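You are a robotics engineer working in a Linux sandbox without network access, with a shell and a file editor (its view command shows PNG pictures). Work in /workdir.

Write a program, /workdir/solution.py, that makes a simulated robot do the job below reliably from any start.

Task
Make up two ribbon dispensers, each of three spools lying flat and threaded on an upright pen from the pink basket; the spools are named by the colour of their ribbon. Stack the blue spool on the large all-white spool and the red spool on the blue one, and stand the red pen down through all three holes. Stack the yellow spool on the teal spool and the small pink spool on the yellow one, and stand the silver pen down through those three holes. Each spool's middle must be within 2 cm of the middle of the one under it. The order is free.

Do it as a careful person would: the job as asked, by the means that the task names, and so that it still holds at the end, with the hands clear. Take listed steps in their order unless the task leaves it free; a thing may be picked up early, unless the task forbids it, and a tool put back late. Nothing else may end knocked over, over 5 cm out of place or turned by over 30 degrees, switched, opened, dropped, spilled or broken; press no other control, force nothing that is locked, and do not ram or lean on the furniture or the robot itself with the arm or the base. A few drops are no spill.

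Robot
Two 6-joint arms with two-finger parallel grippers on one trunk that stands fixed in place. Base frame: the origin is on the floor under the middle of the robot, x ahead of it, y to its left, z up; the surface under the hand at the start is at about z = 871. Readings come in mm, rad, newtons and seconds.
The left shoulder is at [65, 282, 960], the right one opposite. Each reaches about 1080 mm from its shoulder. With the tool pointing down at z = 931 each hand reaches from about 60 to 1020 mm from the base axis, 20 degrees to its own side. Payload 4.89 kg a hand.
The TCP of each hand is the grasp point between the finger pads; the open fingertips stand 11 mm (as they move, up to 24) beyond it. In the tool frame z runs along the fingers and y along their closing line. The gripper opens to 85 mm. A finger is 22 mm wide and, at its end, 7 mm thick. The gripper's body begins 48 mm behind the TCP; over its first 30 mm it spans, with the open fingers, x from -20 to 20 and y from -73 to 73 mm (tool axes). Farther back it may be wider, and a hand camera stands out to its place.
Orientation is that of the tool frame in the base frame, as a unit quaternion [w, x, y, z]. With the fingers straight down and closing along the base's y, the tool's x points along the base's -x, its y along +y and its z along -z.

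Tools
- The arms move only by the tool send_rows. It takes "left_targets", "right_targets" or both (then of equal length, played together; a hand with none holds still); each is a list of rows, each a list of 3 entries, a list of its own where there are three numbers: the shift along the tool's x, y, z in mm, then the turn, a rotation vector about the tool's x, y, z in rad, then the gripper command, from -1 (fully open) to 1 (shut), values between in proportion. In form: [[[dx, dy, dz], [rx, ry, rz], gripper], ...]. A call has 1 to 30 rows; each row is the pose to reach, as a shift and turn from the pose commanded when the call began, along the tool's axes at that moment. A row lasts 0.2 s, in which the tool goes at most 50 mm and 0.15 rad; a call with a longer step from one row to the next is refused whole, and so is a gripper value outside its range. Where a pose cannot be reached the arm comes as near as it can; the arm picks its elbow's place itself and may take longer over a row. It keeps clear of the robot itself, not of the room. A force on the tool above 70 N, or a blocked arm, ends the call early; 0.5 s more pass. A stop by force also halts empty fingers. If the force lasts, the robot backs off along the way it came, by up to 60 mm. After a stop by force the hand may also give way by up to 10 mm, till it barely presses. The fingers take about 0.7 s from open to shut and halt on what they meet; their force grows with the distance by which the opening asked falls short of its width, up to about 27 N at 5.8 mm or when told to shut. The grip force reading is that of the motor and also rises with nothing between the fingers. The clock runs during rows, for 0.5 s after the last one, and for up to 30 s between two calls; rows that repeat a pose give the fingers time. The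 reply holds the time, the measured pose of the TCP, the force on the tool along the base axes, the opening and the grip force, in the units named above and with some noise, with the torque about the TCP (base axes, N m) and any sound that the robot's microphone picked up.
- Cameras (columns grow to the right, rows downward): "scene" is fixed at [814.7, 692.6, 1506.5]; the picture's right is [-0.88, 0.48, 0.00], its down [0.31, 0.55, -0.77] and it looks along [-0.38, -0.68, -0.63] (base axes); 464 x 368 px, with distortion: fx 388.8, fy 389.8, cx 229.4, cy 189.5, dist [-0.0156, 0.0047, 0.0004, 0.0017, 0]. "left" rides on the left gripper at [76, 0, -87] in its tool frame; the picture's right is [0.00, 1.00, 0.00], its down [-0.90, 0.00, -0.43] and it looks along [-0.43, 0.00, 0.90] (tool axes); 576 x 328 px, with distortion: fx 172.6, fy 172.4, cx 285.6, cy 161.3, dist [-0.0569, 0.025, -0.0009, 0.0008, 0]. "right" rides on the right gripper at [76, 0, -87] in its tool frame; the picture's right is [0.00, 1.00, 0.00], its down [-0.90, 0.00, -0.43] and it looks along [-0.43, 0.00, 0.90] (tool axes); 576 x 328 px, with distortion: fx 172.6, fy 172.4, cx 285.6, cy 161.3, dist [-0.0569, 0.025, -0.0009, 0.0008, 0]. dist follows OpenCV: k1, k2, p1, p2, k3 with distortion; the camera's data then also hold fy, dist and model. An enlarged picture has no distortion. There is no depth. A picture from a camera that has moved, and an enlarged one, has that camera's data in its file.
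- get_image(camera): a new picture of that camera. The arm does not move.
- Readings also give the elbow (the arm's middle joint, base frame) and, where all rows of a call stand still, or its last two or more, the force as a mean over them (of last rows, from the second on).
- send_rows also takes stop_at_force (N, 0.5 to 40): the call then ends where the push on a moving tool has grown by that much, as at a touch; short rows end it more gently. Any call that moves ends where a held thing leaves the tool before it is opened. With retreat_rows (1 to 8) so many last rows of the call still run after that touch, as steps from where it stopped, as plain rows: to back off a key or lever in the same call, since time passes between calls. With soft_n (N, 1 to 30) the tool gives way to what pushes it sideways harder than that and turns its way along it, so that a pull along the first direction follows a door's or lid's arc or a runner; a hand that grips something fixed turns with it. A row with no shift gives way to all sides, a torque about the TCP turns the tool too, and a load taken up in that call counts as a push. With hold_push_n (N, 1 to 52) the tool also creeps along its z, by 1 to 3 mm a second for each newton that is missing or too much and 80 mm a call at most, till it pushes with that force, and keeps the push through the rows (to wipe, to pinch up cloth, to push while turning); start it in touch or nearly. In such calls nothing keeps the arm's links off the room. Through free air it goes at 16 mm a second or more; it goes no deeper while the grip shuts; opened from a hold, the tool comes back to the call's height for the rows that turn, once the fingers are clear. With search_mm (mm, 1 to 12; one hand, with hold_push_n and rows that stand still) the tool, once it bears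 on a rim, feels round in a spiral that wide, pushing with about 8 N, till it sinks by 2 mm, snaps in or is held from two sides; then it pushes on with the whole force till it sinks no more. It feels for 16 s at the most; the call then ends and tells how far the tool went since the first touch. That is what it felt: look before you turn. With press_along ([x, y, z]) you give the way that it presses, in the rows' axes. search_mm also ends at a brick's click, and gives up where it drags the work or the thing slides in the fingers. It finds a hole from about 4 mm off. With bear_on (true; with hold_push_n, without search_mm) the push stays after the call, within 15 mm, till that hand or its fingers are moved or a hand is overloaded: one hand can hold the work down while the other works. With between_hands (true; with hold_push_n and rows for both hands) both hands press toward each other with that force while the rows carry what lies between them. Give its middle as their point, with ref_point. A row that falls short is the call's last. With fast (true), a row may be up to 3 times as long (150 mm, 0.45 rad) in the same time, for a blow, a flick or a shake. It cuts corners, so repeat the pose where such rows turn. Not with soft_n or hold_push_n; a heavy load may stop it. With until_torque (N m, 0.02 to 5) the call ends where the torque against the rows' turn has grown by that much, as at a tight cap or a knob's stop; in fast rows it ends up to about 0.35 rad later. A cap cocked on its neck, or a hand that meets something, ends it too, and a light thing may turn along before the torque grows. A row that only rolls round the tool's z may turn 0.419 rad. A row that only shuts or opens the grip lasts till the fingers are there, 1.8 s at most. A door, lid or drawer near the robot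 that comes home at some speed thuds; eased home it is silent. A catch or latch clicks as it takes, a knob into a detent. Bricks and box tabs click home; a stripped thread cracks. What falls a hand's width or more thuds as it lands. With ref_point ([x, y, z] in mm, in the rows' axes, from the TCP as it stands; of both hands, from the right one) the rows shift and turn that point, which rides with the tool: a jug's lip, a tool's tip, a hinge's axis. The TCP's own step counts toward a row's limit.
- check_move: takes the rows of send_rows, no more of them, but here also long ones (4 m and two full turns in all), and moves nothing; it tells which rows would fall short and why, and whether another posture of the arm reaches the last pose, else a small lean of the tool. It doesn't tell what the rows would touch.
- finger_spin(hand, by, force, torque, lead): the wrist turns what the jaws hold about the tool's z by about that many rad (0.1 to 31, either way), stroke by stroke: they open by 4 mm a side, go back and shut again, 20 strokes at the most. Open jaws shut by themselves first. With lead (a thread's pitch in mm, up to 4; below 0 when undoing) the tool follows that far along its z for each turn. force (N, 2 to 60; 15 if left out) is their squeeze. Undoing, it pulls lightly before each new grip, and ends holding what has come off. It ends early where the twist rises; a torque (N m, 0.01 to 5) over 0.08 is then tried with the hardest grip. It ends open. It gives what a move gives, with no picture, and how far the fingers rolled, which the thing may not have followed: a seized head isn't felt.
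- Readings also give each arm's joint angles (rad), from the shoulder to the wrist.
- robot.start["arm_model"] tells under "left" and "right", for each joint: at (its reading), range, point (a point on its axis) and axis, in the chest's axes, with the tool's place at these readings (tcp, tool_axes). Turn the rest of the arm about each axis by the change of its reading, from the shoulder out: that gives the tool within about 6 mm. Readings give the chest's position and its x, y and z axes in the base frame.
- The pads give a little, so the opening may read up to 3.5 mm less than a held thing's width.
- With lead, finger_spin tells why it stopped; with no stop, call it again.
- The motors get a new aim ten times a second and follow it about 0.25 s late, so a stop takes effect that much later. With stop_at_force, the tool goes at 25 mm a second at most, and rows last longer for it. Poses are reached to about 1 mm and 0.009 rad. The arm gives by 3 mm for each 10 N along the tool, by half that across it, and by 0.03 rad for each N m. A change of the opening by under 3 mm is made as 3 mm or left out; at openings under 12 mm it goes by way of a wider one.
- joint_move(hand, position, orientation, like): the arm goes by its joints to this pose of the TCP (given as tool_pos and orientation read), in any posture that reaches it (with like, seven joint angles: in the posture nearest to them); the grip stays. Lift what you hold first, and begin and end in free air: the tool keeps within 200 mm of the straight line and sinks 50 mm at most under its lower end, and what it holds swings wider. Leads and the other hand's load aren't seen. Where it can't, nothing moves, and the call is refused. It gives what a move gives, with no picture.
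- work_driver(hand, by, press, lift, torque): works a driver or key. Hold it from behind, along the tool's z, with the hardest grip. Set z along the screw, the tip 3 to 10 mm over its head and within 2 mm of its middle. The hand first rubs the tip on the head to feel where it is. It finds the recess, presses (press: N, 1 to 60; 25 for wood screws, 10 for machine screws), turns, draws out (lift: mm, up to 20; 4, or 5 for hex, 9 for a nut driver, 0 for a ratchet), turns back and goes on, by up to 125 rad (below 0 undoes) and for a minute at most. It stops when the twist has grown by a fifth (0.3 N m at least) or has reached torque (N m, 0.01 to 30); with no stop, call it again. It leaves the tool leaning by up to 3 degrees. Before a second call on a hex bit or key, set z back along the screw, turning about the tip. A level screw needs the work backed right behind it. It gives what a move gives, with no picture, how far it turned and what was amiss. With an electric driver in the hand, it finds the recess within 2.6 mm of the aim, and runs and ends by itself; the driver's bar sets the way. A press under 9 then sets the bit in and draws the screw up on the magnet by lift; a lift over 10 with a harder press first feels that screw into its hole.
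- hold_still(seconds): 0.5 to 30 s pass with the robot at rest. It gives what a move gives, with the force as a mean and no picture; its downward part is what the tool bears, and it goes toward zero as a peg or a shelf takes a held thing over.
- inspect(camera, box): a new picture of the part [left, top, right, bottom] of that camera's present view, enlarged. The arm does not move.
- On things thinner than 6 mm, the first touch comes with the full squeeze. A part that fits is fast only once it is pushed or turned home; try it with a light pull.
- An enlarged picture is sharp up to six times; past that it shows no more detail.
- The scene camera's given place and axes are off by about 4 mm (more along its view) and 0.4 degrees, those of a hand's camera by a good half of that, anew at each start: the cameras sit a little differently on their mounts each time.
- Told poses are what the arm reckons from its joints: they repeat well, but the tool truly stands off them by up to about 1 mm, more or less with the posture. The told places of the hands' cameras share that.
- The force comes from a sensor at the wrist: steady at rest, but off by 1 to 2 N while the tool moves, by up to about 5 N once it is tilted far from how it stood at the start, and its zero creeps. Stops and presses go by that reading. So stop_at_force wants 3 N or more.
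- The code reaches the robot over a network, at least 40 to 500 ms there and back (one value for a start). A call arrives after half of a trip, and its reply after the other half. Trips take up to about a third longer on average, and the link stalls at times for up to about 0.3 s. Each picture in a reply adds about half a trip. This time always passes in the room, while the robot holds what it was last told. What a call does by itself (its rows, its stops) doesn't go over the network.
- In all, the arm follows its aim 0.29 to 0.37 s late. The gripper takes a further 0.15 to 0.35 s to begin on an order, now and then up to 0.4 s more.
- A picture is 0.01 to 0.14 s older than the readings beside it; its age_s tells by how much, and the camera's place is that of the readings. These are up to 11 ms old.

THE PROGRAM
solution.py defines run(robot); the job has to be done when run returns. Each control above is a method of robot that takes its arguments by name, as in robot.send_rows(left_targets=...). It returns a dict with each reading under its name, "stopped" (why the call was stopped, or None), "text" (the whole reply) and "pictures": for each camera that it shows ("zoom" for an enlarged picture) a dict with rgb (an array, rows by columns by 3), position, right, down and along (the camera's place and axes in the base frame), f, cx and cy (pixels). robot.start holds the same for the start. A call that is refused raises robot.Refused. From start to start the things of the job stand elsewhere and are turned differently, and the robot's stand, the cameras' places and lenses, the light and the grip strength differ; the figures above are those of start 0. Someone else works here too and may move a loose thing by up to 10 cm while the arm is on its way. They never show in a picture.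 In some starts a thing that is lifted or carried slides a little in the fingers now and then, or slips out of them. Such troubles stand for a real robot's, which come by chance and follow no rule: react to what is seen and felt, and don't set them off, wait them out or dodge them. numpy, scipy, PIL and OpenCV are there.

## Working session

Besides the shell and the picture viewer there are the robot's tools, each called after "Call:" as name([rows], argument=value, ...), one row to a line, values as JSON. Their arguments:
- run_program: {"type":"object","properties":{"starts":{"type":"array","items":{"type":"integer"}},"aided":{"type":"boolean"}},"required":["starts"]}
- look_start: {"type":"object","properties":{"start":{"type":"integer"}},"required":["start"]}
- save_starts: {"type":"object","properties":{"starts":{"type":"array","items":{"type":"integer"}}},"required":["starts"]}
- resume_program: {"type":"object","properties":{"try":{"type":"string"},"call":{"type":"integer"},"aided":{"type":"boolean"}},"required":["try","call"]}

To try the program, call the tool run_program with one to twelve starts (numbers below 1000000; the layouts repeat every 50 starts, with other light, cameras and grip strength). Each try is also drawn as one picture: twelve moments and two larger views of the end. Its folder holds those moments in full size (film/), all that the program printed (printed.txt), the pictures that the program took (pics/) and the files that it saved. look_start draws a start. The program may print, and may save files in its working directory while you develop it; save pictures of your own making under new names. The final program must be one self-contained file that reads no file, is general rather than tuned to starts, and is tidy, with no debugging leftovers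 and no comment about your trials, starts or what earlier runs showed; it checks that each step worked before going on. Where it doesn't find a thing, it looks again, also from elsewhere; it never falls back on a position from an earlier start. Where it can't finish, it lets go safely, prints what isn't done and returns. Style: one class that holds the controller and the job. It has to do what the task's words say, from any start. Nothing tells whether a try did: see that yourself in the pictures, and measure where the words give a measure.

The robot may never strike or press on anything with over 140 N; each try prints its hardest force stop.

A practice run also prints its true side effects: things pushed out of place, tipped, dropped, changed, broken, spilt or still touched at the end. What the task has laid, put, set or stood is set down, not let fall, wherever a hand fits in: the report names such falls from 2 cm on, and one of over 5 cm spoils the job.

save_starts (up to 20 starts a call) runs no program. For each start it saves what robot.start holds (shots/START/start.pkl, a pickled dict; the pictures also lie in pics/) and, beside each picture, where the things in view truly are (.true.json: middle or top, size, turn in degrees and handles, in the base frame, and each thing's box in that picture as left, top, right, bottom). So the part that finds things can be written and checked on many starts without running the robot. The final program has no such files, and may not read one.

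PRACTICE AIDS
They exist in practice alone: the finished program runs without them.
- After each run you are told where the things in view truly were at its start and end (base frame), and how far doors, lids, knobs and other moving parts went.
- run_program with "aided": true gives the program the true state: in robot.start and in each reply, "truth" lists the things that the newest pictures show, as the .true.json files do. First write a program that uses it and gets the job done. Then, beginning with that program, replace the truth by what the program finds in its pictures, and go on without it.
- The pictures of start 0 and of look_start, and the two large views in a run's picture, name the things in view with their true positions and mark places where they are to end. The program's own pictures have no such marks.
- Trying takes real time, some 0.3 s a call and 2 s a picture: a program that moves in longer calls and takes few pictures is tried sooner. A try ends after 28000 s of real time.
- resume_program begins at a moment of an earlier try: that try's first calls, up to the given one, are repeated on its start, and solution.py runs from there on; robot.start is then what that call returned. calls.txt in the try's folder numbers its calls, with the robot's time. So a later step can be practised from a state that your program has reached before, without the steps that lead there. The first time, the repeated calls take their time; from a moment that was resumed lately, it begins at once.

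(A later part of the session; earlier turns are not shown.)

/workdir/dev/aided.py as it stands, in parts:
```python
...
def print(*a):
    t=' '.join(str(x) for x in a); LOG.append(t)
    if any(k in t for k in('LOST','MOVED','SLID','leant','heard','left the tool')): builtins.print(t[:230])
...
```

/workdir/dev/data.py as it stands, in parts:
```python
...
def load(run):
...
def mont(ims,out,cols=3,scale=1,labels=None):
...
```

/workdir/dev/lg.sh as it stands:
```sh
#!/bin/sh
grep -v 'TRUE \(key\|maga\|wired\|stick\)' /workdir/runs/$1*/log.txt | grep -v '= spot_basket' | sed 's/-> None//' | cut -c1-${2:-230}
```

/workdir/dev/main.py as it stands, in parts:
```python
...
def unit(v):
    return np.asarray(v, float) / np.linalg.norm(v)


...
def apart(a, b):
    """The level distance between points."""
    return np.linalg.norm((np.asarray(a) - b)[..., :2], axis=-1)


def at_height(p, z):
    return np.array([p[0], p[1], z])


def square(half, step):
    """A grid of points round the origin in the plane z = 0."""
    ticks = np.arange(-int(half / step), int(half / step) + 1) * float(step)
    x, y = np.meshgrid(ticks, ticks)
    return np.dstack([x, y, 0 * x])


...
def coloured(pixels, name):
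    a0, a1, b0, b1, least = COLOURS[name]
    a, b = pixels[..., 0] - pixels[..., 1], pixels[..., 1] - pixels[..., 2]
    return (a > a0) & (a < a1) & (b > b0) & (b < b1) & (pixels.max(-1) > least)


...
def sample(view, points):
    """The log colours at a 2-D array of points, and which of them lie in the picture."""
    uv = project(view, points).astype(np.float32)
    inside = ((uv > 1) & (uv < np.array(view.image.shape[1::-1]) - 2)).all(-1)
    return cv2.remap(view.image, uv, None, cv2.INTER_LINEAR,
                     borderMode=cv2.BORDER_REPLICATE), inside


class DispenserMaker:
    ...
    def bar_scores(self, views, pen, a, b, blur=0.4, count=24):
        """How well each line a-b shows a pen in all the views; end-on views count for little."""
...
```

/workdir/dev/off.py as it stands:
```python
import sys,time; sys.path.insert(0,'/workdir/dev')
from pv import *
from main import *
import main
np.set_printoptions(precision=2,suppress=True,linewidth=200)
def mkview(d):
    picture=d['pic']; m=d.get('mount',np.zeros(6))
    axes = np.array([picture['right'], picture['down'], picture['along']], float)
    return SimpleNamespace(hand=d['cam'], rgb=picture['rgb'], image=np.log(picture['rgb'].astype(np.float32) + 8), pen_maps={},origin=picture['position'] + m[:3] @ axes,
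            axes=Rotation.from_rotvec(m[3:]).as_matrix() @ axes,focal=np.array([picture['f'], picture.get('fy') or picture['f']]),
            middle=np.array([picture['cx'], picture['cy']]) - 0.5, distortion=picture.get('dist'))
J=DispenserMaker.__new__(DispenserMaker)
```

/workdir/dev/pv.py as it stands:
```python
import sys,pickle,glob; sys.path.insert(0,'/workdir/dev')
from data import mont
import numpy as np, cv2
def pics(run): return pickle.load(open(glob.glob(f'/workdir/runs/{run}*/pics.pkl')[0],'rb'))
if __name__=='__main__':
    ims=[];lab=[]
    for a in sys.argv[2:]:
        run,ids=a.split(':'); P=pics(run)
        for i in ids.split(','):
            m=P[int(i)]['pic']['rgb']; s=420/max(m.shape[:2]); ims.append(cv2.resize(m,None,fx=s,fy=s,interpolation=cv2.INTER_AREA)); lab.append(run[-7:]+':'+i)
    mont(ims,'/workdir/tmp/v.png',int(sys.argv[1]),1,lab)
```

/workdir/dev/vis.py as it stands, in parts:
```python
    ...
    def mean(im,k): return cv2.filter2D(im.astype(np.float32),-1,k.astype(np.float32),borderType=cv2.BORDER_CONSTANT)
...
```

View /workdir/tmp/v.png

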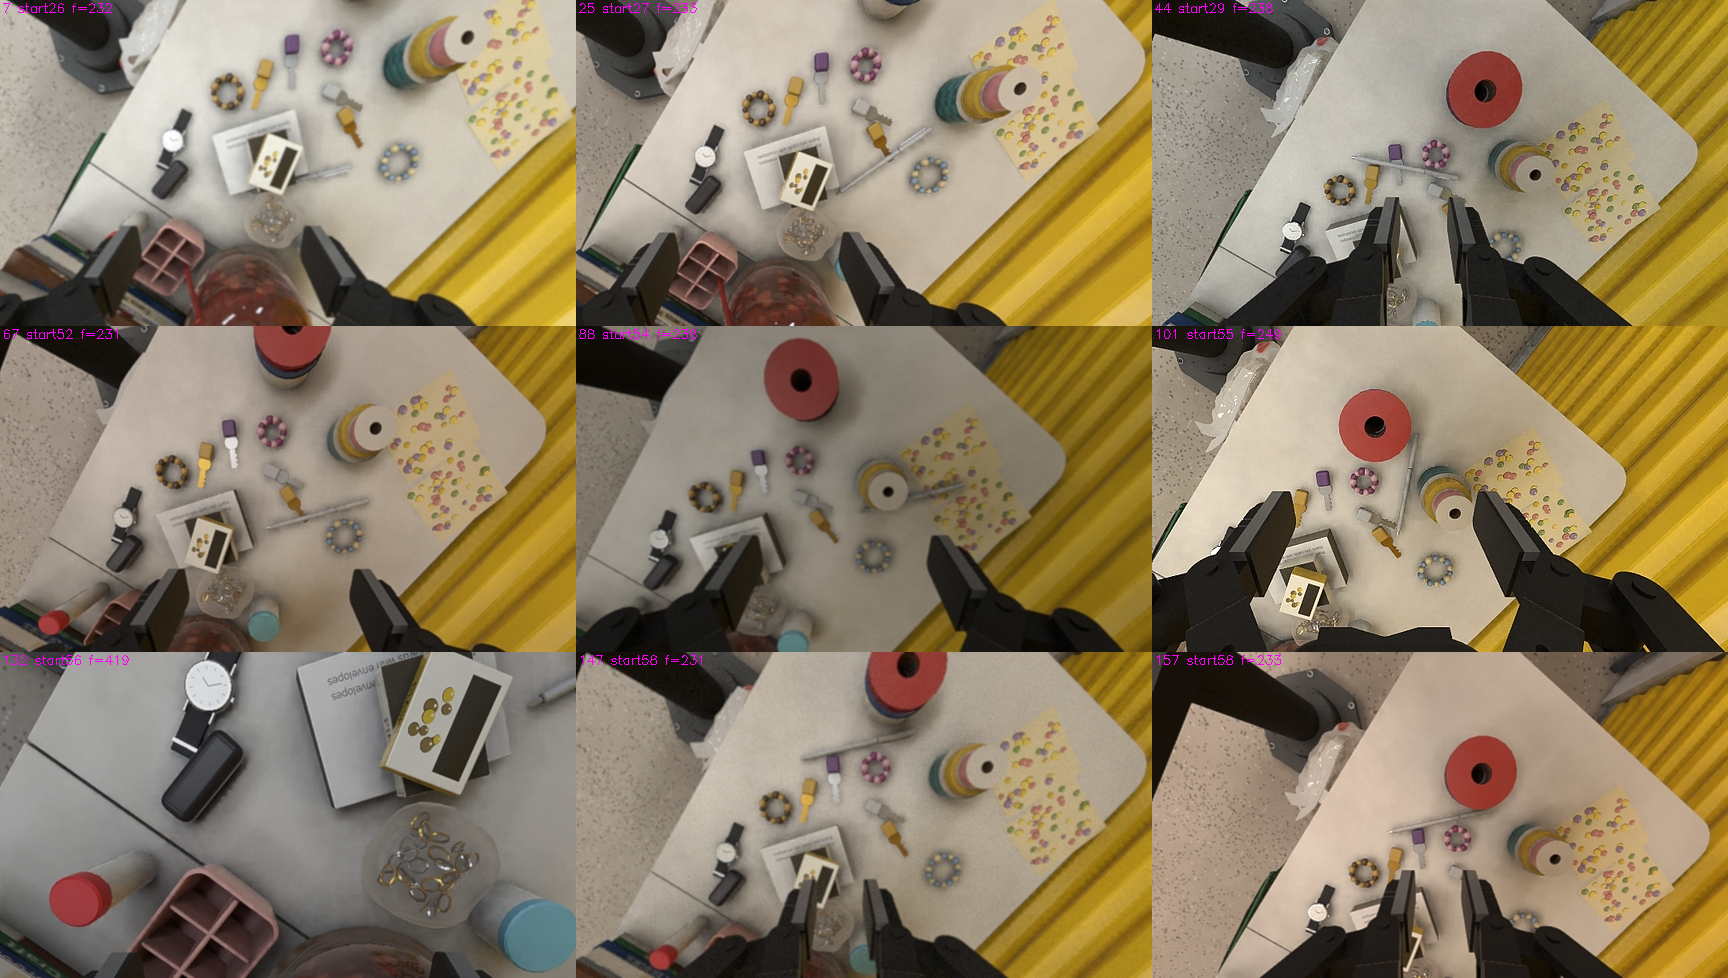

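```bash
cd /workdir; cat > tmp/r1.py <<'E'
from off import *
import sys
D=pickle.load(open('/workdir/tmp/lying.pkl','rb'))
def rot(im,a):
    h=im.shape[0]; M=cv2.getRotationMatrix2D(((h-1)/2,(h-1)/2),a,1); return cv2.warpAffine(im,M,(h,h),borderMode=cv2.BORDER_CONSTANT),M
def sh(im,k): return np.roll(im,k,0)
def sat(x,s): x=np.maximum(x,0); return x/(x+s)
def variants(I,B,grey,sm):
    # rows = across (1 mm), cols = along
    c=I; l=(sh(I,4)+sh(I,5)*.5)/1.5; r=(sh(I,-4)+sh(I,-5)*.5)/1.5; c=(sh(I,1)+I+sh(I,-1))/3
    L=sh(I,9); R=sh(I,-9)
    ridge=np.minimum(c-l,c-r); rec=np.minimum(L-l,R-r)
    b=(sh(B,1)+B+sh(B,-1))/3; blue=np.minimum(b-sh(B,8),b-sh(B,-8))
    f=lambda x,s:np.clip(x/s,0,1)
    return {'ridge':f(ridge,.05)*grey*sm,'ridge*rec':f(ridge,.05)*f(rec+.01,.04)*grey*sm,'ridge*blue':f(ridge,.05)*f(blue+.01,.03)*grey*sm,
            'r*(rec+blue)':f(ridge,.05)*(f(rec+.01,.04)+f(blue+.01,.03))/2*grey*sm,'r*r*b':f(ridge,.05)*(f(rec+.01,.04)*f(blue+.01,.03))*grey*sm,
            'ridge+.02*b':f(ridge+.02,.07)*f(blue+.005,.025)*grey*sm}
seen=set(); R=[]
for k,d in enumerate(D):
    if d['pen']!='silver pen': continue
    t=d['T'][d['pen']]; c=np.array(t['centre']); key=(d['run'],tuple(c),tuple(np.round(d['at']/70)),d['wide'])
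    if key in seen: continue
    seen.add(key)
    v=mkview(d['G'][0]); H=290 if d['wide'] else 140
    grid=square(H,1)+at_height(d['at'],875); px,ins=sample(v,grid)
    px=cv2.GaussianBlur(px,(0,0),.6)
    I=px.mean(-1); B=px[...,2]-px[...,0]; grey=(coloured(px,'silver pen')&ins).astype(np.float32)
    st=np.dstack([I,B,grey]); best={}; tr={}
    cu=None
    if d['true']:
        ray=c-v.origin; cc=v.origin+ray*(875-v.origin[2])/ray[2]; cu=(cc-d['at'])[:2]+H; az=t['yaw']+90
    for a in np.arange(0,180,1.5):
        m,M=rot(st,a); m1=cv2.GaussianBlur(m,(9,1),2)
        g=np.abs(np.roll(m1[...,0],2,1)-np.roll(m1[...,0],-2,1)); sm=np.clip(1.5-g/.08,0,1)
        for n,e in variants(m1[...,0],m1[...,1],m1[...,2],sm).items():
            s=cv2.blur(e.astype(np.float32),(150,1),borderType=cv2.BORDER_CONSTANT)
            if cu is not None and abs((a-az+90)%180-90)<14:
                u=(M@np.r_[cu,1]).astype(int); sl=np.s_[max(u[1]-20,0):max(u[1]+20,1),max(u[0]-130,0):max(u[0]+130,1)]
                if s[sl].size: tr[n]=max(tr.get(n,0),s[sl].max()); s[sl]=0
            if s.max()>best.get(n,(0,))[0]:
                y,x=np.unravel_index(s.argmax(),s.shape); q=cv2.invertAffineTransform(M)@[x,y,1]-H+d['at'][:2]; best[n]=(s.max(),q,a)
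    inview=d['true'] is not None and apart(c,d['at'])<(220 if d['wide'] else 60)
    print(k,d['run'],'W' if d['wide'] else 'N',' '.join((f"{tr.get(n,0):.2f}" if inview else '  - ')+f"/{best[n][0]:.2f}" for n in best),np.round(best['r*(rec+blue)'][1]),best['r*(rec+blue)'][2],flush=True)
E
time dev/py tmp/r1.py
```

```text
7 start26 W 0.31/0.72 0.15/0.24 0.26/0.39 0.19/0.20 0.15/0.08 0.28/0.40 [ 950. -176.] 165.0
8 start26 N   - /0.41   - /0.15   - /0.37   - /0.21   - /0.05   - /0.37 [ 673. -139.] 85.5
9 start26 W 0.25/0.96 0.14/0.31 0.23/0.36 0.18/0.31 0.14/0.30 0.29/0.37 [ 678. -342.] 177.0
10 start26 N   - /0.44   - /0.27   - /0.34   - /0.18   - /0.07   - /0.34 [ 669. -173.] 84.0
17 start26 W 0.27/0.95 0.20/0.40 0.27/0.41 0.22/0.29 0.20/0.24 0.32/0.42 [ 664. -342.] 177.0
25 start27 W 0.95/0.60 0.64/0.34 0.87/0.47 0.75/0.24 0.64/0.14 0.88/0.47 [839. -55.] 106.5
26 start27 N   - /0.53   - /0.27   - /0.50   - /0.26   - /0.15   - /0.50 [824. -12.] 105.0
27 start27 W 1.00/0.59 0.64/0.27 0.96/0.47 0.79/0.24 0.63/0.10 0.96/0.48 [839. -58.] 106.5
28 start27 N   - /0.39   - /0.16   - /0.38   - /0.22   - /0.06   - /0.38 [ 670. -164.] 82.5
29 start27 W   - /1.00   - /0.34   - /0.37   - /0.25   - /0.15   - /0.37 [ 681. -346.] 175.5
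30 start27 N   - /0.46   - /0.26   - /0.35   - /0.18   - /0.06   - /0.36 [ 668. -178.] 85.5
40 start29 W 0.93/0.64 0.34/0.29 0.86/0.49 0.60/0.30 0.34/0.12 0.86/0.49 [ 781. -126.] 106.5
41 start29 N   - /0.53   - /0.30   - /0.51   - /0.33   - /0.19   - /0.51 [ 780. -103.] 106.5
42 start29 W 0.93/0.64 0.43/0.33 0.89/0.52 0.66/0.35 0.43/0.21 0.89/0.52 [ 781. -105.] 105.0
43 start29 N 0.69/0.52 0.23/0.10 0.69/0.47 0.46/0.24 0.23/0.09 0.69/0.48 [748. -32.] 141.0
44 start29 W 0.91/0.70 0.47/0.34 0.65/0.42 0.54/0.25 0.39/0.22 0.65/0.43 [ 797. -132.] 126.0
45 start29 N   - /0.51   - /0.30   - /0.40   - /0.30   - /0.16   - /0.41 [766. -54.] 106.5
46 start29 W 0.94/0.58 0.34/0.30 0.69/0.40 0.47/0.27 0.27/0.12 0.70/0.41 [ 782. -105.] 108.0
47 start29 N 0.96/0.41 0.56/0.14 0.72/0.25 0.58/0.14 0.46/0.14 0.71/0.25 [572.   6.] 22.5
59 start29 W 0.88/0.64 0.51/0.51 0.58/0.49 0.53/0.33 0.44/0.14 0.58/0.49 [689. -85.] 52.5
60 start29 N   - /0.54   - /0.33   - /0.50   - /0.34   - /0.18   - /0.50 [ 783. -105.] 105.0
61 start29 W 0.94/0.63 0.51/0.33 0.62/0.52 0.55/0.33 0.46/0.10 0.61/0.54 [ 787. -121.] 108.0
62 start29 N   - /0.52   - /0.30   - /0.50   - /0.36   - /0.21   - /0.51 [ 780. -105.] 105.0
64 start29 N 0.94/0.33 0.67/0.14 0.64/0.17 0.62/0.14 0.50/0.14 0.63/0.18 [559.   9.] 18.0
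65 start29 W 0.60/0.50 0.58/0.46 0.60/0.47 0.59/0.46 0.58/0.46 0.66/0.51 [670. 549.] 178.5
66 start29 N 0.99/0.43 0.99/0.18 0.99/0.19 0.99/0.18 0.99/0.18 0.99/0.20 [598.  72.] 97.5
67 start52 W 0.99/0.54 0.83/0.28 0.99/0.47 0.91/0.24 0.83/0.19 0.99/0.47 [ 722. -185.] 108.0
68 start52 N 0.97/0.44 0.89/0.20 0.97/0.37 0.91/0.20 0.85/0.20 0.97/0.37 [881.  92.] 51.0
69 start52 W 0.65/0.50 0.56/0.28 0.65/0.34 0.59/0.28 0.56/0.25 0.73/0.42 [630. 505.] 174.0
70 start52 N 0.94/0.40 0.93/0.27 0.94/0.25 0.93/0.18 0.93/0.16 0.94/0.27 [407.  59.] 91.5
71 start52 W 0.94/0.54 0.94/0.31 0.94/0.35 0.94/0.21 0.94/0.20 0.94/0.42 [372. -20.] 178.5
72 start52 N   - /0.42   - /0.22   - /0.18   - /0.14   - /0.12   - /0.19 [598. 130.] 87.0
73 start52 W   - /0.84   - /0.37   - /0.48   - /0.25   - /0.09   - /0.50 [ 734. -145.] 106.5
74 start52 N   - /0.47   - /0.24   - /0.36   - /0.20   - /0.09   - /0.36 [ 571. -230.] 84.0
75 start52 W   - /0.51   - /0.26   - /0.47   - /0.24   - /0.15   - /0.50 [ 734. -157.] 105.0
77 start52 W   - /1.00   - /0.37   - /0.37   - /0.26   - /0.17   - /0.34 [ 566. -290.] 84.0
81 start52 N   - /0.49   - /0.22   - /0.23   - /0.16   - /0.07   - /0.23 [ 596. -175.] 52.5
82 start53 W 0.97/0.75 0.79/0.53 0.97/0.50 0.86/0.50 0.79/0.47 0.97/0.50 [ 831. -105.] 103.5
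83 start53 N 0.98/0.55 0.81/0.37 0.98/0.52 0.88/0.44 0.81/0.37 0.98/0.52 [ 826. -101.] 105.0
86 start53 W 0.95/0.69 0.76/0.51 0.93/0.53 0.85/0.52 0.76/0.50 0.93/0.54 [ 830. -105.] 105.0
88 start54 W 0.55/0.51 0.25/0.12 0.54/0.37 0.39/0.18 0.25/0.10 0.56/0.36 [694.  11.] 142.5
89 start54 N   - /0.54   - /0.19   - /0.50   - /0.26   - /0.07   - /0.50 [710. -41.] 106.5
90 start54 W   - /0.57   - /0.27   - /0.41   - /0.21   - /0.10   - /0.44 [ 356. -316.] 91.5
91 start54 N   - /0.45   - /0.19   - /0.36   - /0.20   - /0.08   - /0.36 [ 570. -133.] 84.0
95 start54 W   - /1.00   - /0.41   - /0.39   - /0.26   - /0.10   - /0.39 [640. -19.] 51.0
96 start54 N   - /0.49   - /0.24   - /0.24   - /0.15   - /0.07   - /0.23 [595. -74.] 52.5
97 start54 W   - /0.61   - /0.30   - /0.45   - /0.22   - /0.17   - /0.46 [ 875. -186.] 165.0
101 start55 W 0.67/0.44 0.57/0.34 0.65/0.36 0.61/0.21 0.57/0.17 0.67/0.37 [774. -45.] 49.5
102 start55 N   - /0.53   - /0.29   - /0.51   - /0.30   - /0.15   - /0.52 [815. -56.] 105.0
103 start55 W   - /0.65   - /0.27   - /0.42   - /0.23   - /0.12   - /0.40 [ 457. -242.] 91.5
104 start55 N   - /0.44   - /0.24   - /0.36   - /0.24   - /0.13   - /0.37 [ 670. -194.] 82.5
105 start55 W   - /0.70   - /0.30   - /0.42   - /0.25   - /0.23   - /0.42 [ 585. -403.] 177.0
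107 start55 W   - /1.00   - /0.36   - /0.37   - /0.28   - /0.22   - /0.39 [ 671. -182.] 84.0
108 start55 N   - /0.44   - /0.23   - /0.23   - /0.15   - /0.07   - /0.24 [ 695. -123.] 51.0
110 start55 W 0.77/0.64 0.71/0.60 0.77/0.53 0.74/0.49 0.71/0.42 0.77/0.54 [ 841. -118.] 105.0
111 start55 N   - /0.52   - /0.25   - /0.51   - /0.28   - /0.10   - /0.52 [821. -60.] 105.0
112 start55 W 0.88/0.58 0.80/0.26 0.88/0.53 0.84/0.27 0.80/0.15 0.89/0.54 [ 835. -107.] 105.0
113 start55 N   - /0.54   - /0.29   - /0.52   - /0.30   - /0.16   - /0.53 [824. -65.] 103.5
118 start55 W 0.89/0.62 0.82/0.33 0.89/0.40 0.86/0.22 0.82/0.15 0.90/0.42 [737. -78.] 51.0
121 start55 W   - /0.89   - /0.37   - /0.43   - /0.33   - /0.28   - /0.43 [ 667. -231.] 84.0
122 start56 W 0.64/0.89 0.55/0.44 0.61/0.49 0.58/0.34 0.53/0.20 0.61/0.49 [551.  66.] 91.5
123 start56 N 0.53/0.52 0.51/0.20 0.45/0.36 0.39/0.26 0.27/0.19 0.45/0.37 [784. -14.] 106.5
129 start56 W 0.78/0.58 0.48/0.46 0.76/0.50 0.61/0.28 0.48/0.10 0.76/0.50 [748. -26.] 52.5
130 start56 N   - /0.54   - /0.24   - /0.37   - /0.19   - /0.11   - /0.35 [828. -16.] 105.0
131 start56 W 0.76/0.63 0.50/0.26 0.76/0.47 0.62/0.24 0.49/0.10 0.78/0.47 [ 951. -181.] 163.5
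132 start56 N   - /0.43   - /0.24   - /0.29   - /0.18   - /0.07   - /0.30 [847. -75.] 106.5
133 start56 W   - /0.59   - /0.27   - /0.34   - /0.21   - /0.10   - /0.35 [ 462. -314.] 91.5
134 start56 N   - /0.69   - /0.41   - /0.35   - /0.21   - /0.07   - /0.35 [ 669. -190.] 85.5
135 start56 W   - /1.00   - /0.31   - /0.38   - /0.22   - /0.14   - /0.39 [ 668. -187.] 84.0
139 start56 W   - /0.99   - /0.37   - /0.36   - /0.25   - /0.16   - /0.39 [742. -20.] 52.5
145 start58 W 0.85/0.54 0.63/0.18 0.85/0.48 0.74/0.25 0.63/0.13 0.88/0.48 [ 770. -150.] 105.0
146 start58 N 0.97/0.52 0.72/0.16 0.97/0.50 0.85/0.25 0.72/0.16 0.97/0.50 [ 759. -147.] 105.0
147 start58 W 0.42/0.96 0.34/0.96 0.34/0.67 0.34/0.66 0.30/0.39 0.38/0.66 [ 578. -300.] 178.5
148 start58 N   - /0.56   - /0.31   - /0.48   - /0.26   - /0.15   - /0.48 [ 768. -144.] 105.0
149 start58 W   - /0.83   - /0.36   - /0.46   - /0.25   - /0.11   - /0.44 [ 785. -145.] 106.5
150 start58 N   - /0.46   - /0.26   - /0.32   - /0.18   - /0.08   - /0.32 [ 618. -273.] 84.0
151 start58 W   - /0.54   - /0.25   - /0.47   - /0.25   - /0.14   - /0.47 [ 785. -154.] 106.5
152 start58 N   - /0.42   - /0.18   - /0.38   - /0.23   - /0.09   - /0.39 [ 618. -291.] 84.0
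153 start58 W 0.80/0.85 0.62/0.28 0.63/0.57 0.62/0.31 0.55/0.12 0.62/0.55 [ 867. -128.] 129.0
154 start58 N   - /0.46   - /0.26   - /0.32   - /0.20   - /0.15   - /0.32 [733. -53.] 136.5
155 start58 W 0.54/0.65 0.38/0.30 0.44/0.49 0.41/0.27 0.33/0.12 0.46/0.49 [ 783. -156.] 108.0
156 start58 N 0.90/0.26 0.75/0.12 0.69/0.18 0.72/0.13 0.62/0.12 0.67/0.22 [692.  67.] 33.0
157 start58 W 0.79/0.52 0.66/0.28 0.64/0.49 0.65/0.24 0.57/0.14 0.65/0.50 [ 779. -161.] 105.0
158 start58 N   - /0.42   - /0.16   - /0.17   - /0.12   - /0.06   - /0.19 [ 415. -135.] 3.0
159 start58 N 0.94/0.24 0.85/0.18 0.60/0.18 0.68/0.18 0.55/0.18 0.60/0.20 [594. -40.] 49.5
160 start58 N   - /0.39   - /0.13   - /0.37   - /0.21   - /0.05   - /0.38 [ 622. -255.] 82.5
165 start58 W   - /0.97   - /0.31   - /0.51   - /0.28   - /0.21   - /0.53 [ 627. -447.] 177.0
166 start58 N   - /0.48   - /0.22   - /0.22   - /0.15   - /0.06   - /0.24 [ 645. -175.] 52.5
169 start58 W 0.83/0.60 0.59/0.44 0.62/0.57 0.59/0.31 0.54/0.11 0.62/0.57 [ 788. -161.] 108.0
170 start58 N   - /0.53   - /0.27   - /0.51   - /0.26   - /0.17   - /0.52 [ 770. -101.] 105.0
171 start58 W 0.48/0.57 0.28/0.30 0.43/0.49 0.33/0.25 0.25/0.10 0.44/0.49 [ 781. -155.] 105.0
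172 start58 W 0.83/0.53 0.70/0.24 0.77/0.43 0.73/0.22 0.70/0.09 0.77/0.42 [ 782. -115.] 144.0
173 start58 N   - /0.48   - /0.28   - /0.41   - /0.20   - /0.06   - /0.41 [ 779. -103.] 144.0
174 start58 W   - /0.80   - /0.39   - /0.49   - /0.31   - /0.14   - /0.49 [ 646. -448.] 177.0
175 start58 N   - /0.48   - /0.26   - /0.32   - /0.17   - /0.07   - /0.32 [ 622. -236.] 84.0
176 start58 W 0.30/0.51 0.13/0.23 0.29/0.48 0.20/0.24 0.13/0.15 0.30/0.48 [ 784. -159.] 103.5
177 start58 N   - /0.40   - /0.23   - /0.39   - /0.24   - /0.10   - /0.39 [ 622. -245.] 84.0
178 start58 W 0.97/0.59 0.86/0.42 0.88/0.57 0.85/0.31 0.78/0.13 0.89/0.57 [ 788. -161.] 108.0
179 start58 N   - /0.44   - /0.27   - /0.32   - /0.20   - /0.14   - /0.33 [757. -80.] 144.0
180 start58 W 0.36/0.52 0.28/0.27 0.34/0.39 0.30/0.22 0.27/0.16 0.37/0.40 [ 785. -156.] 108.0
181 start58 N 0.98/0.25 0.98/0.18 0.92/0.19 0.95/0.17 0.92/0.16 0.91/0.21 [751. 132.] 42.0
real	6m13.687s
user	6m38.126s
sys	0m7.563s
```

```bash
cd /workdir; cat > tmp/r2.py <<'E'
from off import *
D=pickle.load(open('/workdir/tmp/lying.pkl','rb'))
ims=[];lab=[];seen=set()
for k,d in enumerate(D):
    pen=d['pen']; t=d['T'][pen]; c=np.array(t['centre']); key=(d['run'],pen,tuple(np.round(c/15)))
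    if d['wide'] or not d['true'] or apart(c,d['at'])>50 or key in seen: continue
    seen.add(key); V=[mkview(g) for g in d['G']]
    up=max(d['true'][1],key=lambda u:J.bar_scores(V,pen,(c-70*u)[None],(c+70*u)[None],1.0)[0])
    v=V[0]; side=unit(np.cross(up,c-v.origin))
    g=c+np.arange(-100,100,.4)[None,:,None]*up+np.arange(-14,14,.4)[:,None,None]*side
    im=np.clip(np.exp(sample(v,g)[0])-8,0,255); im=np.clip(im*200/np.percentile(im,90),0,255).astype(np.uint8)
    ims.append(im); lab.append(f"{k} {d['run']}")
mont(ims,'/workdir/tmp/v.png',3,1,lab); print(len(ims))
E
dev/py tmp/r2.py
```

```text
33
```

View /workdir/tmp/v.png

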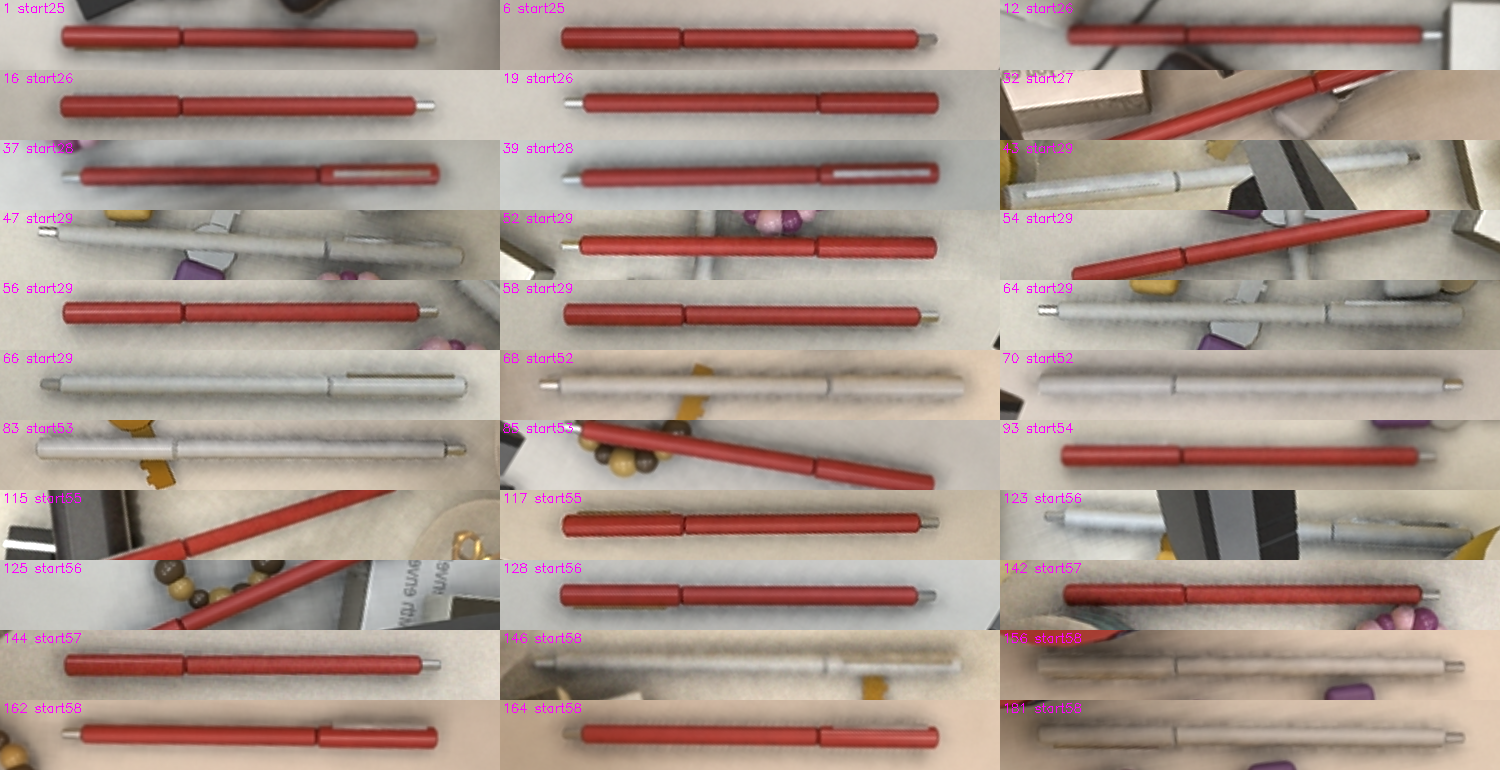

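```bash
cd /workdir; cat dev/geo.py; sed -n 1,60p tmp/tab.txt | cut -c1-200 | head -30; sh dev/lg.sh 012_start52 170 | grep "find_in_basket\|find_lying\|> thread\|> lay_pen\|HARNESS\|check\|withdraw\|TRUE silver" | head -60
```

```text
import sys; sys.path.insert(0,'/workdir/dev')
from clear import *
from scipy.ndimage import map_coordinates
import os
Z=np.array([0,0,1.])
OBS['bag']=lambda P:sdbox(P,np.array([600,-513,1162]),np.array([75,138,49]))
def unit(v): return np.array(v,float)/np.linalg.norm(v)
def swing(a,b):
    c=np.cross(a,b); n=np.linalg.norm(c)
    return np.eye(3) if n<1e-9 else Rot.from_rotvec(c/n*np.arctan2(n,a@b)).as_matrix()
def arm(h,p,R):
    s=1 if h=='right' else -1; b=np.array([60,-420*s,960.]); z=R[:,2]; W=p-242*z-b
    r=np.hypot(*W[:2]); a=np.arctan2(W[1],W[0])-s*np.arcsin(134/r)
    f=np.array([np.cos(a),np.sin(a),0]); n=s*np.array([-np.sin(a),np.cos(a),0])
    u=unit(np.cross(n,z))*-s          # wrist 1 -> wrist 2
    W1=W-100*u; E=W1-127*n; d=np.hypot(E@f,E[2]); ce=(425**2+d*d-392**2)/(2*425*d)
    th=np.arctan2(E[2],E@f)+np.arccos(min(1,ce)); el=425*(np.cos(th)*f+np.sin(th)*Z)+7*n
    P=np.vstack([np.linspace(el,E,25),np.linspace(E-20*n,W1,12),np.linspace(W1-10*u,W+10*u,10),np.linspace(W-20*z,W+90*z,8)])+b
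    return P,d,np.arccos(z@n)
def seg(P,c,d,L):
    t=np.clip((P-c)@d,-L/2,L/2); return np.linalg.norm(P-c-t[:,None]*d,axis=1)-4.5
GR={}
def clr(h,p,R,w,pens=(),offs=([0,-50,0],[100,50,0],[0,50,0],[100,-50,0])):
    if w not in GR: G=gripper(w); GR[w]={'pad':G['pad'][::2],'hand':G['hand']}
    G=GR[w]; out={}; O=dict(OBS)
    for i,x in enumerate(pens): O['pen%d'%i]=lambda P,x=x:seg(P,*x)
    A=[arm(h,p+np.array(o),R) for o in offs]; AP=np.vstack([a[0]-o for a,o in zip(A,offs)])
    PP=G['pad']@R.T+p; HP=G['hand']@R.T+p; HP=HP[HP[:,2]<1260]
    for k,f in O.items():
        if k in('tin','bottle') and min(PP[:,2].min(),HP[:,2].min())>970: continue
        out['pad-'+k]=f(PP).min(); out['hand-'+k]=f(HP).min() if k!='jar' else (f(HP[HP[:,2]<1090]).min() if (HP[:,2]<1090).any() else 30)
        if k in('bag','pile'): out['arm-'+k]=f(AP).min()-41
    out['reach']=815-max(a[1] for a in A)
    return out
def show(m,n=4): return ' '.join(f'{k}:{v:.0f}' for k,v in sorted(m.items(),key=lambda x:x[1])[:n])
if __name__=='__main__':
    for h in('left','right'):
        p,R,J=fk(h,D['arm_model'][h]['at']); P=arm(h,p,R)[0]; print(P[[0,24,36]],J[2:5])
    c,d,L=PENS['silver']; top=c+d*L/2; R=down(-90,20); p=top-d*16-R[:,2]*ext(9)+R[:,2]*3
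    for dx in(0,-20,-41): print(dx,show(clr('right',p+[dx,0,0],R,14)))
    p=p+[-41,0,0]; piv=np.array([663,-323,902.])
    for a in range(0,41,5):
        Q=Rot.from_euler('x',-a,degrees=True).as_matrix(); print(a,show(clr('right',piv+Q@(p-piv),Q@R,9)))
0 [0. 0. 0.] [([681.0, -346.0, 952.0], 28, -98.0), ([682.0, -282.0, 947.0], 20, -91.0)]
       blue[760 290] pink[502 127] red[511 305] teal[757 180] white[653 199] yel[659 320]
       [(32, 'blue', 'teal'), (32, 'blue', 'yel'), (32, 'teal', 'white'), (52, 'white', 'yel')]
1 [100.   0.   0.] [([781.0, -346.0, 952.0], 28, -98.0), ([782.0, -282.0, 947.0], 20, -91.0)]
       blue[851 258] pink[613  80] red[620 280] teal[870 160] white[679 179] yel[761 212]
       [(19, 'white', 'yel'), (22, 'blue', 'teal'), (28, 'blue', 'yel'), (37, 'red', 'white')]
2 [  0. -50.   0.] [([681.0, -396.0, 952.0], 28, -98.0), ([682.0, -332.0, 947.0], 20, -91.0)]
       blue[760 240] pink[554 106] red[515 258] teal[770 110] white[630 140] yel[625 276]
       [(21, 'pink', 'white'), (38, 'red', 'yel'), (52, 'blue', 'teal'), (67, 'blue', 'yel')]
3 [100.   0.   0.] [([781.0, -346.0, 952.0], 28, -98.0), ([782.0, -282.0, 947.0], 20, -91.0)]
       blue[860 268] pink[609 124] red[615 295] teal[877 142] white[730 190] yel[748 304]
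       [(45, 'blue', 'yel'), (46, 'white', 'yel'), (49, 'blue', 'teal'), (60, 'red', 'yel')]
4 [ 0. 50.  0.] [([681.0, -296.0, 952.0], 28, -98.0), ([682.0, -232.0, 947.0], 20, -91.0)]
       blue[740 351] pink[516 101] red[513 314] teal[785 196] white[630 240] yel[608 371]
       [(38, 'red', 'yel'), (58, 'red', 'white'), (61, 'blue', 'yel'), (64, 'white', 'yel')]
5 [100.   0.   0.] [([781.0, -346.0, 952.0], 28, -98.0), ([782.0, -282.0, 947.0], 20, -91.0)]
       blue[845 285] pink[653 107] red[615 208] teal[870 160] white[730 190] yel[737 286]
       [(27, 'white', 'yel'), (35, 'blue', 'yel'), (36, 'red', 'white'), (42, 'pink', 'red')]
6 [100.  50.   0.] [([781.0, -296.0, 952.0], 28, -98.0), ([782.0, -232.0, 947.0], 20, -91.0)]
       blue[864 360] pink[625 190] red[616 359] teal[870 210] white[730 240] yel[741 339]
       [(31, 'white', 'yel'), (52, 'blue', 'yel'), (54, 'pink', 'white'), (54, 'red', 'yel')]
7 [50. 50.  0.] [([731.0, -296.0, 952.0], 28, -98.0), ([732.0, -232.0, 947.0], 20, -91.0)]
       blue[810 304] pink[563 172] red[575 307] teal[846 187] white[680 240] yel[688 379]
       [(44, 'blue', 'teal'), (45, 'red', 'white'), (61, 'red', 'yel'), (65, 'blue', 'white')]
8 [ 50. -50.   0.] [([731.0, -396.0, 952.0], 28, -98.0), ([732.0, -332.0, 947.0], 20, -91.0)]
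       blue[814 228] pink[570  71] red[567 257] teal[820 110] white[680 140] yel[675 276]
       [(37, 'red', 'yel'), (40, 'blue', 'teal'), (67, 'white', 'yel'), (68, 'pink', 'white')]
9 [50. 50.  0.] [([731.0, -296.0, 952.0], 28, -98.0), ([732.0, -232.0, 947.0], 20, -91.0)]
       blue[810 340] pink[564 131] red[570 330] teal[807 218] white[686 266] yel[715 370]
       [(27, 'blue', 'yel'), (39, 'white', 'yel'), (44, 'blue', 'teal'), (52, 'red', 'white')]
> find_in_basket silver pen
   = find_in_basket -> (([ 658.01, -362.06,  875.74]), ([ 0.26, -0.38,  0.89])) ('ERR', ([-1.1 ,  1.73, -0.71]), 'tilt 27.3', 28, 'az -56')
> find_in_basket silver pen
      TRUE silver pen [681.0, -396.0, 952.0] -> [656.0, -354.0, 956.0] tilt 20 yaw -103.0
   = find_in_basket -> (([ 663.53, -381.52,  875.32]), ([-0.09,  0.33,  0.94])) ('ERR', ([-0.05,  0.91, -0.94]), 'tilt 20.3', 20, 'az 105')
> thread silver pen
#113 212.3 l [733.8, -2.8, 1140.7] F [-0.6, -0.5, -2.9] w 0.0 rows 23  HARNESS let go of silver pen 
>> find_lying silver pen
      TRUE silver pen [656.0, -354.0, 956.0] -> [799.0, -9.0, 877.0] tilt 91 yaw 140.0
   = find_lying -> (([744.51, -75.05, 878.1 ]), ([ 0.64,  0.77, -0.02])) ('ERR', ([-0.2 , -0.68, -0.85]), 'tilt 91.3', 91, 'az 50')
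>> lay_pen right silver pen
>> find_lying silver pen
      TRUE silver pen [799.0, -9.0, 877.0] -> [536.0, 181.0, 875.0] tilt 90 yaw 14.0
   = find_lying -> (([518.89, 269.12, 872.56]), ([ 0.24, -0.97, -0.  ])) ('ERR', ([ 3.44,  5.64, -2.54]), 'tilt 90.1', 90, 'az -76')
>> lay_pen left silver pen
>> find_lying silver pen
      TRUE silver pen [536.0, 181.0, 875.0] -> [575.0, 267.0, 875.0] tilt 90 yaw 99.0
   = find_lying -> (([ 572.33, -205.55,  888.82]), ([-0.12, -0.99,  0.03])) ('ERR', ([ -12.45, -556.95,   16.22]), 'tilt 88.4', 90, 'az -97')
> find_in_basket silver pen
   = find_in_basket  
>> find_lying silver pen
   = find_lying -> (([ 478.49, -420.98,  882.25]), ([0.93, 0.18, 0.32])) ('ERR', ([ -17.26, -672.96,   34.06]), 'tilt 71.6', 90, 'az 11')
> find_in_basket silver pen
   = find_in_basket  
>> find_lying silver pen
   = find_lying -> (([ 477.23, -427.31,  873.32]), ([0.9 , 0.22, 0.37])) ('ERR', ([ -21.21, -675.41,   30.04]), 'tilt 68.1', 90, 'az 14')
> find_in_basket silver pen
   = find_in_basket  
>> find_lying silver pen
   = find_lying -> (([ 575.99, -169.13,  888.53]), ([-0.11, -0.99,  0.02])) ('ERR', ([  -8.6 , -520.57,   15.51]), 'tilt 88.7', 90, 'az -96')
> find_in_basket red pen
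   = find_in_basket -> (([ 655.21, -334.58,  875.35]), ([0.35, 0.03, 0.94])) ('ERR', ([-0.35, -0.  , -1.52]), 'tilt 20.7', 20, 'az 6')
> find_in_basket red pen
   = find_in_basket -> (([ 670.63, -352.68,  875.95]), ([-0.33,  0.4 ,  0.86])) ('ERR', ([ 0.19, -0.01, -0.65]), 'tilt 30.8', 31, 'az 129')
#350 717.5 l [651.4, -325.2, 1125.3] F [-0.7, -0.6, -1.0] w 0.0 rows 8  HARNESS let go of red pen 
> thread red pen
> find_in_basket red pen
   = find_in_basket -> (([ 650.2 , -325.92,  876.08]), ([ 0.37, -0.4 ,  0.84])) ('ERR', ([-0.97,  1.88, -1.16]), 'tilt 33.2', 33, 'az -47')
> find_in_basket red pen
   = find_in_basket -> (([ 651.95, -330.  ,  875.94]), ([ 0.36, -0.36,  0.86])) ('ERR', ([0.23, 1.11, 0.42]), 'tilt 30.7', 33, 'az -45')
> find_in_basket red pen
   = find_in_basket -> (([ 650.47, -329.43,  875.97]), ([ 0.37, -0.36,  0.85])) ('ERR', ([-0.68,  1.38,  0.08]), 'tilt 31.3', 33, 'az -44')
> find_in_basket red pen
   = find_in_basket -> (([ 649.95, -325.78,  876.08]), ([ 0.37, -0.4 ,  0.84])) ('ERR', ([-1.2 ,  2.17, -1.1 ]), 'tilt 33.1', 33, 'az -47')
> find_in_basket red pen
   = find_in_basket -> (([ 650.39, -326.17,  876.08]), ([ 0.37, -0.4 ,  0.84])) ('ERR', ([-0.7 ,  1.76, -1.13]), 'tilt 33.2', 33, 'az -47')
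> find_in_basket red pen
   = find_in_basket -> (([ 649.52, -326.19,  876.09]), ([ 0.38, -0.4 ,  0.84])) ('ERR', ([-1.16,  1.88, -1.24]), 'tilt 33.3', 33, 'az -47')
> find_in_basket silver pen
   = find_in_basket  
>> find_lying silver pen
   = find_lying -> (([ 633.12, -390.5 ,  934.98]), ([-0.93, -0.18, -0.32])) ('ERR', ([ -21.05, -672.96,   33.19]), 'tilt 108.4', 90, 'az -169')
> find_in_basket silver pen
   = find_in_basket  
>> find_lying silver pen
   = find_lying -> (([ 574.3 , -171.83,  890.44]), ([-0.09, -1.  , -0.02])) ('ERR', ([  -8.18, -523.49,   14.01]), 'tilt 91.0', 90, 'az -95')
> find_in_basket silver pen
   = find_in_basket  
>> find_lying silver pen
   = find_lying -> (([ 496.09, -417.03,  888.97]), ([0.93, 0.18, 0.31])) ('ERR', ([   0.37, -668.74,   40.52]), 'tilt 71.8', 90, 'az 11')
```

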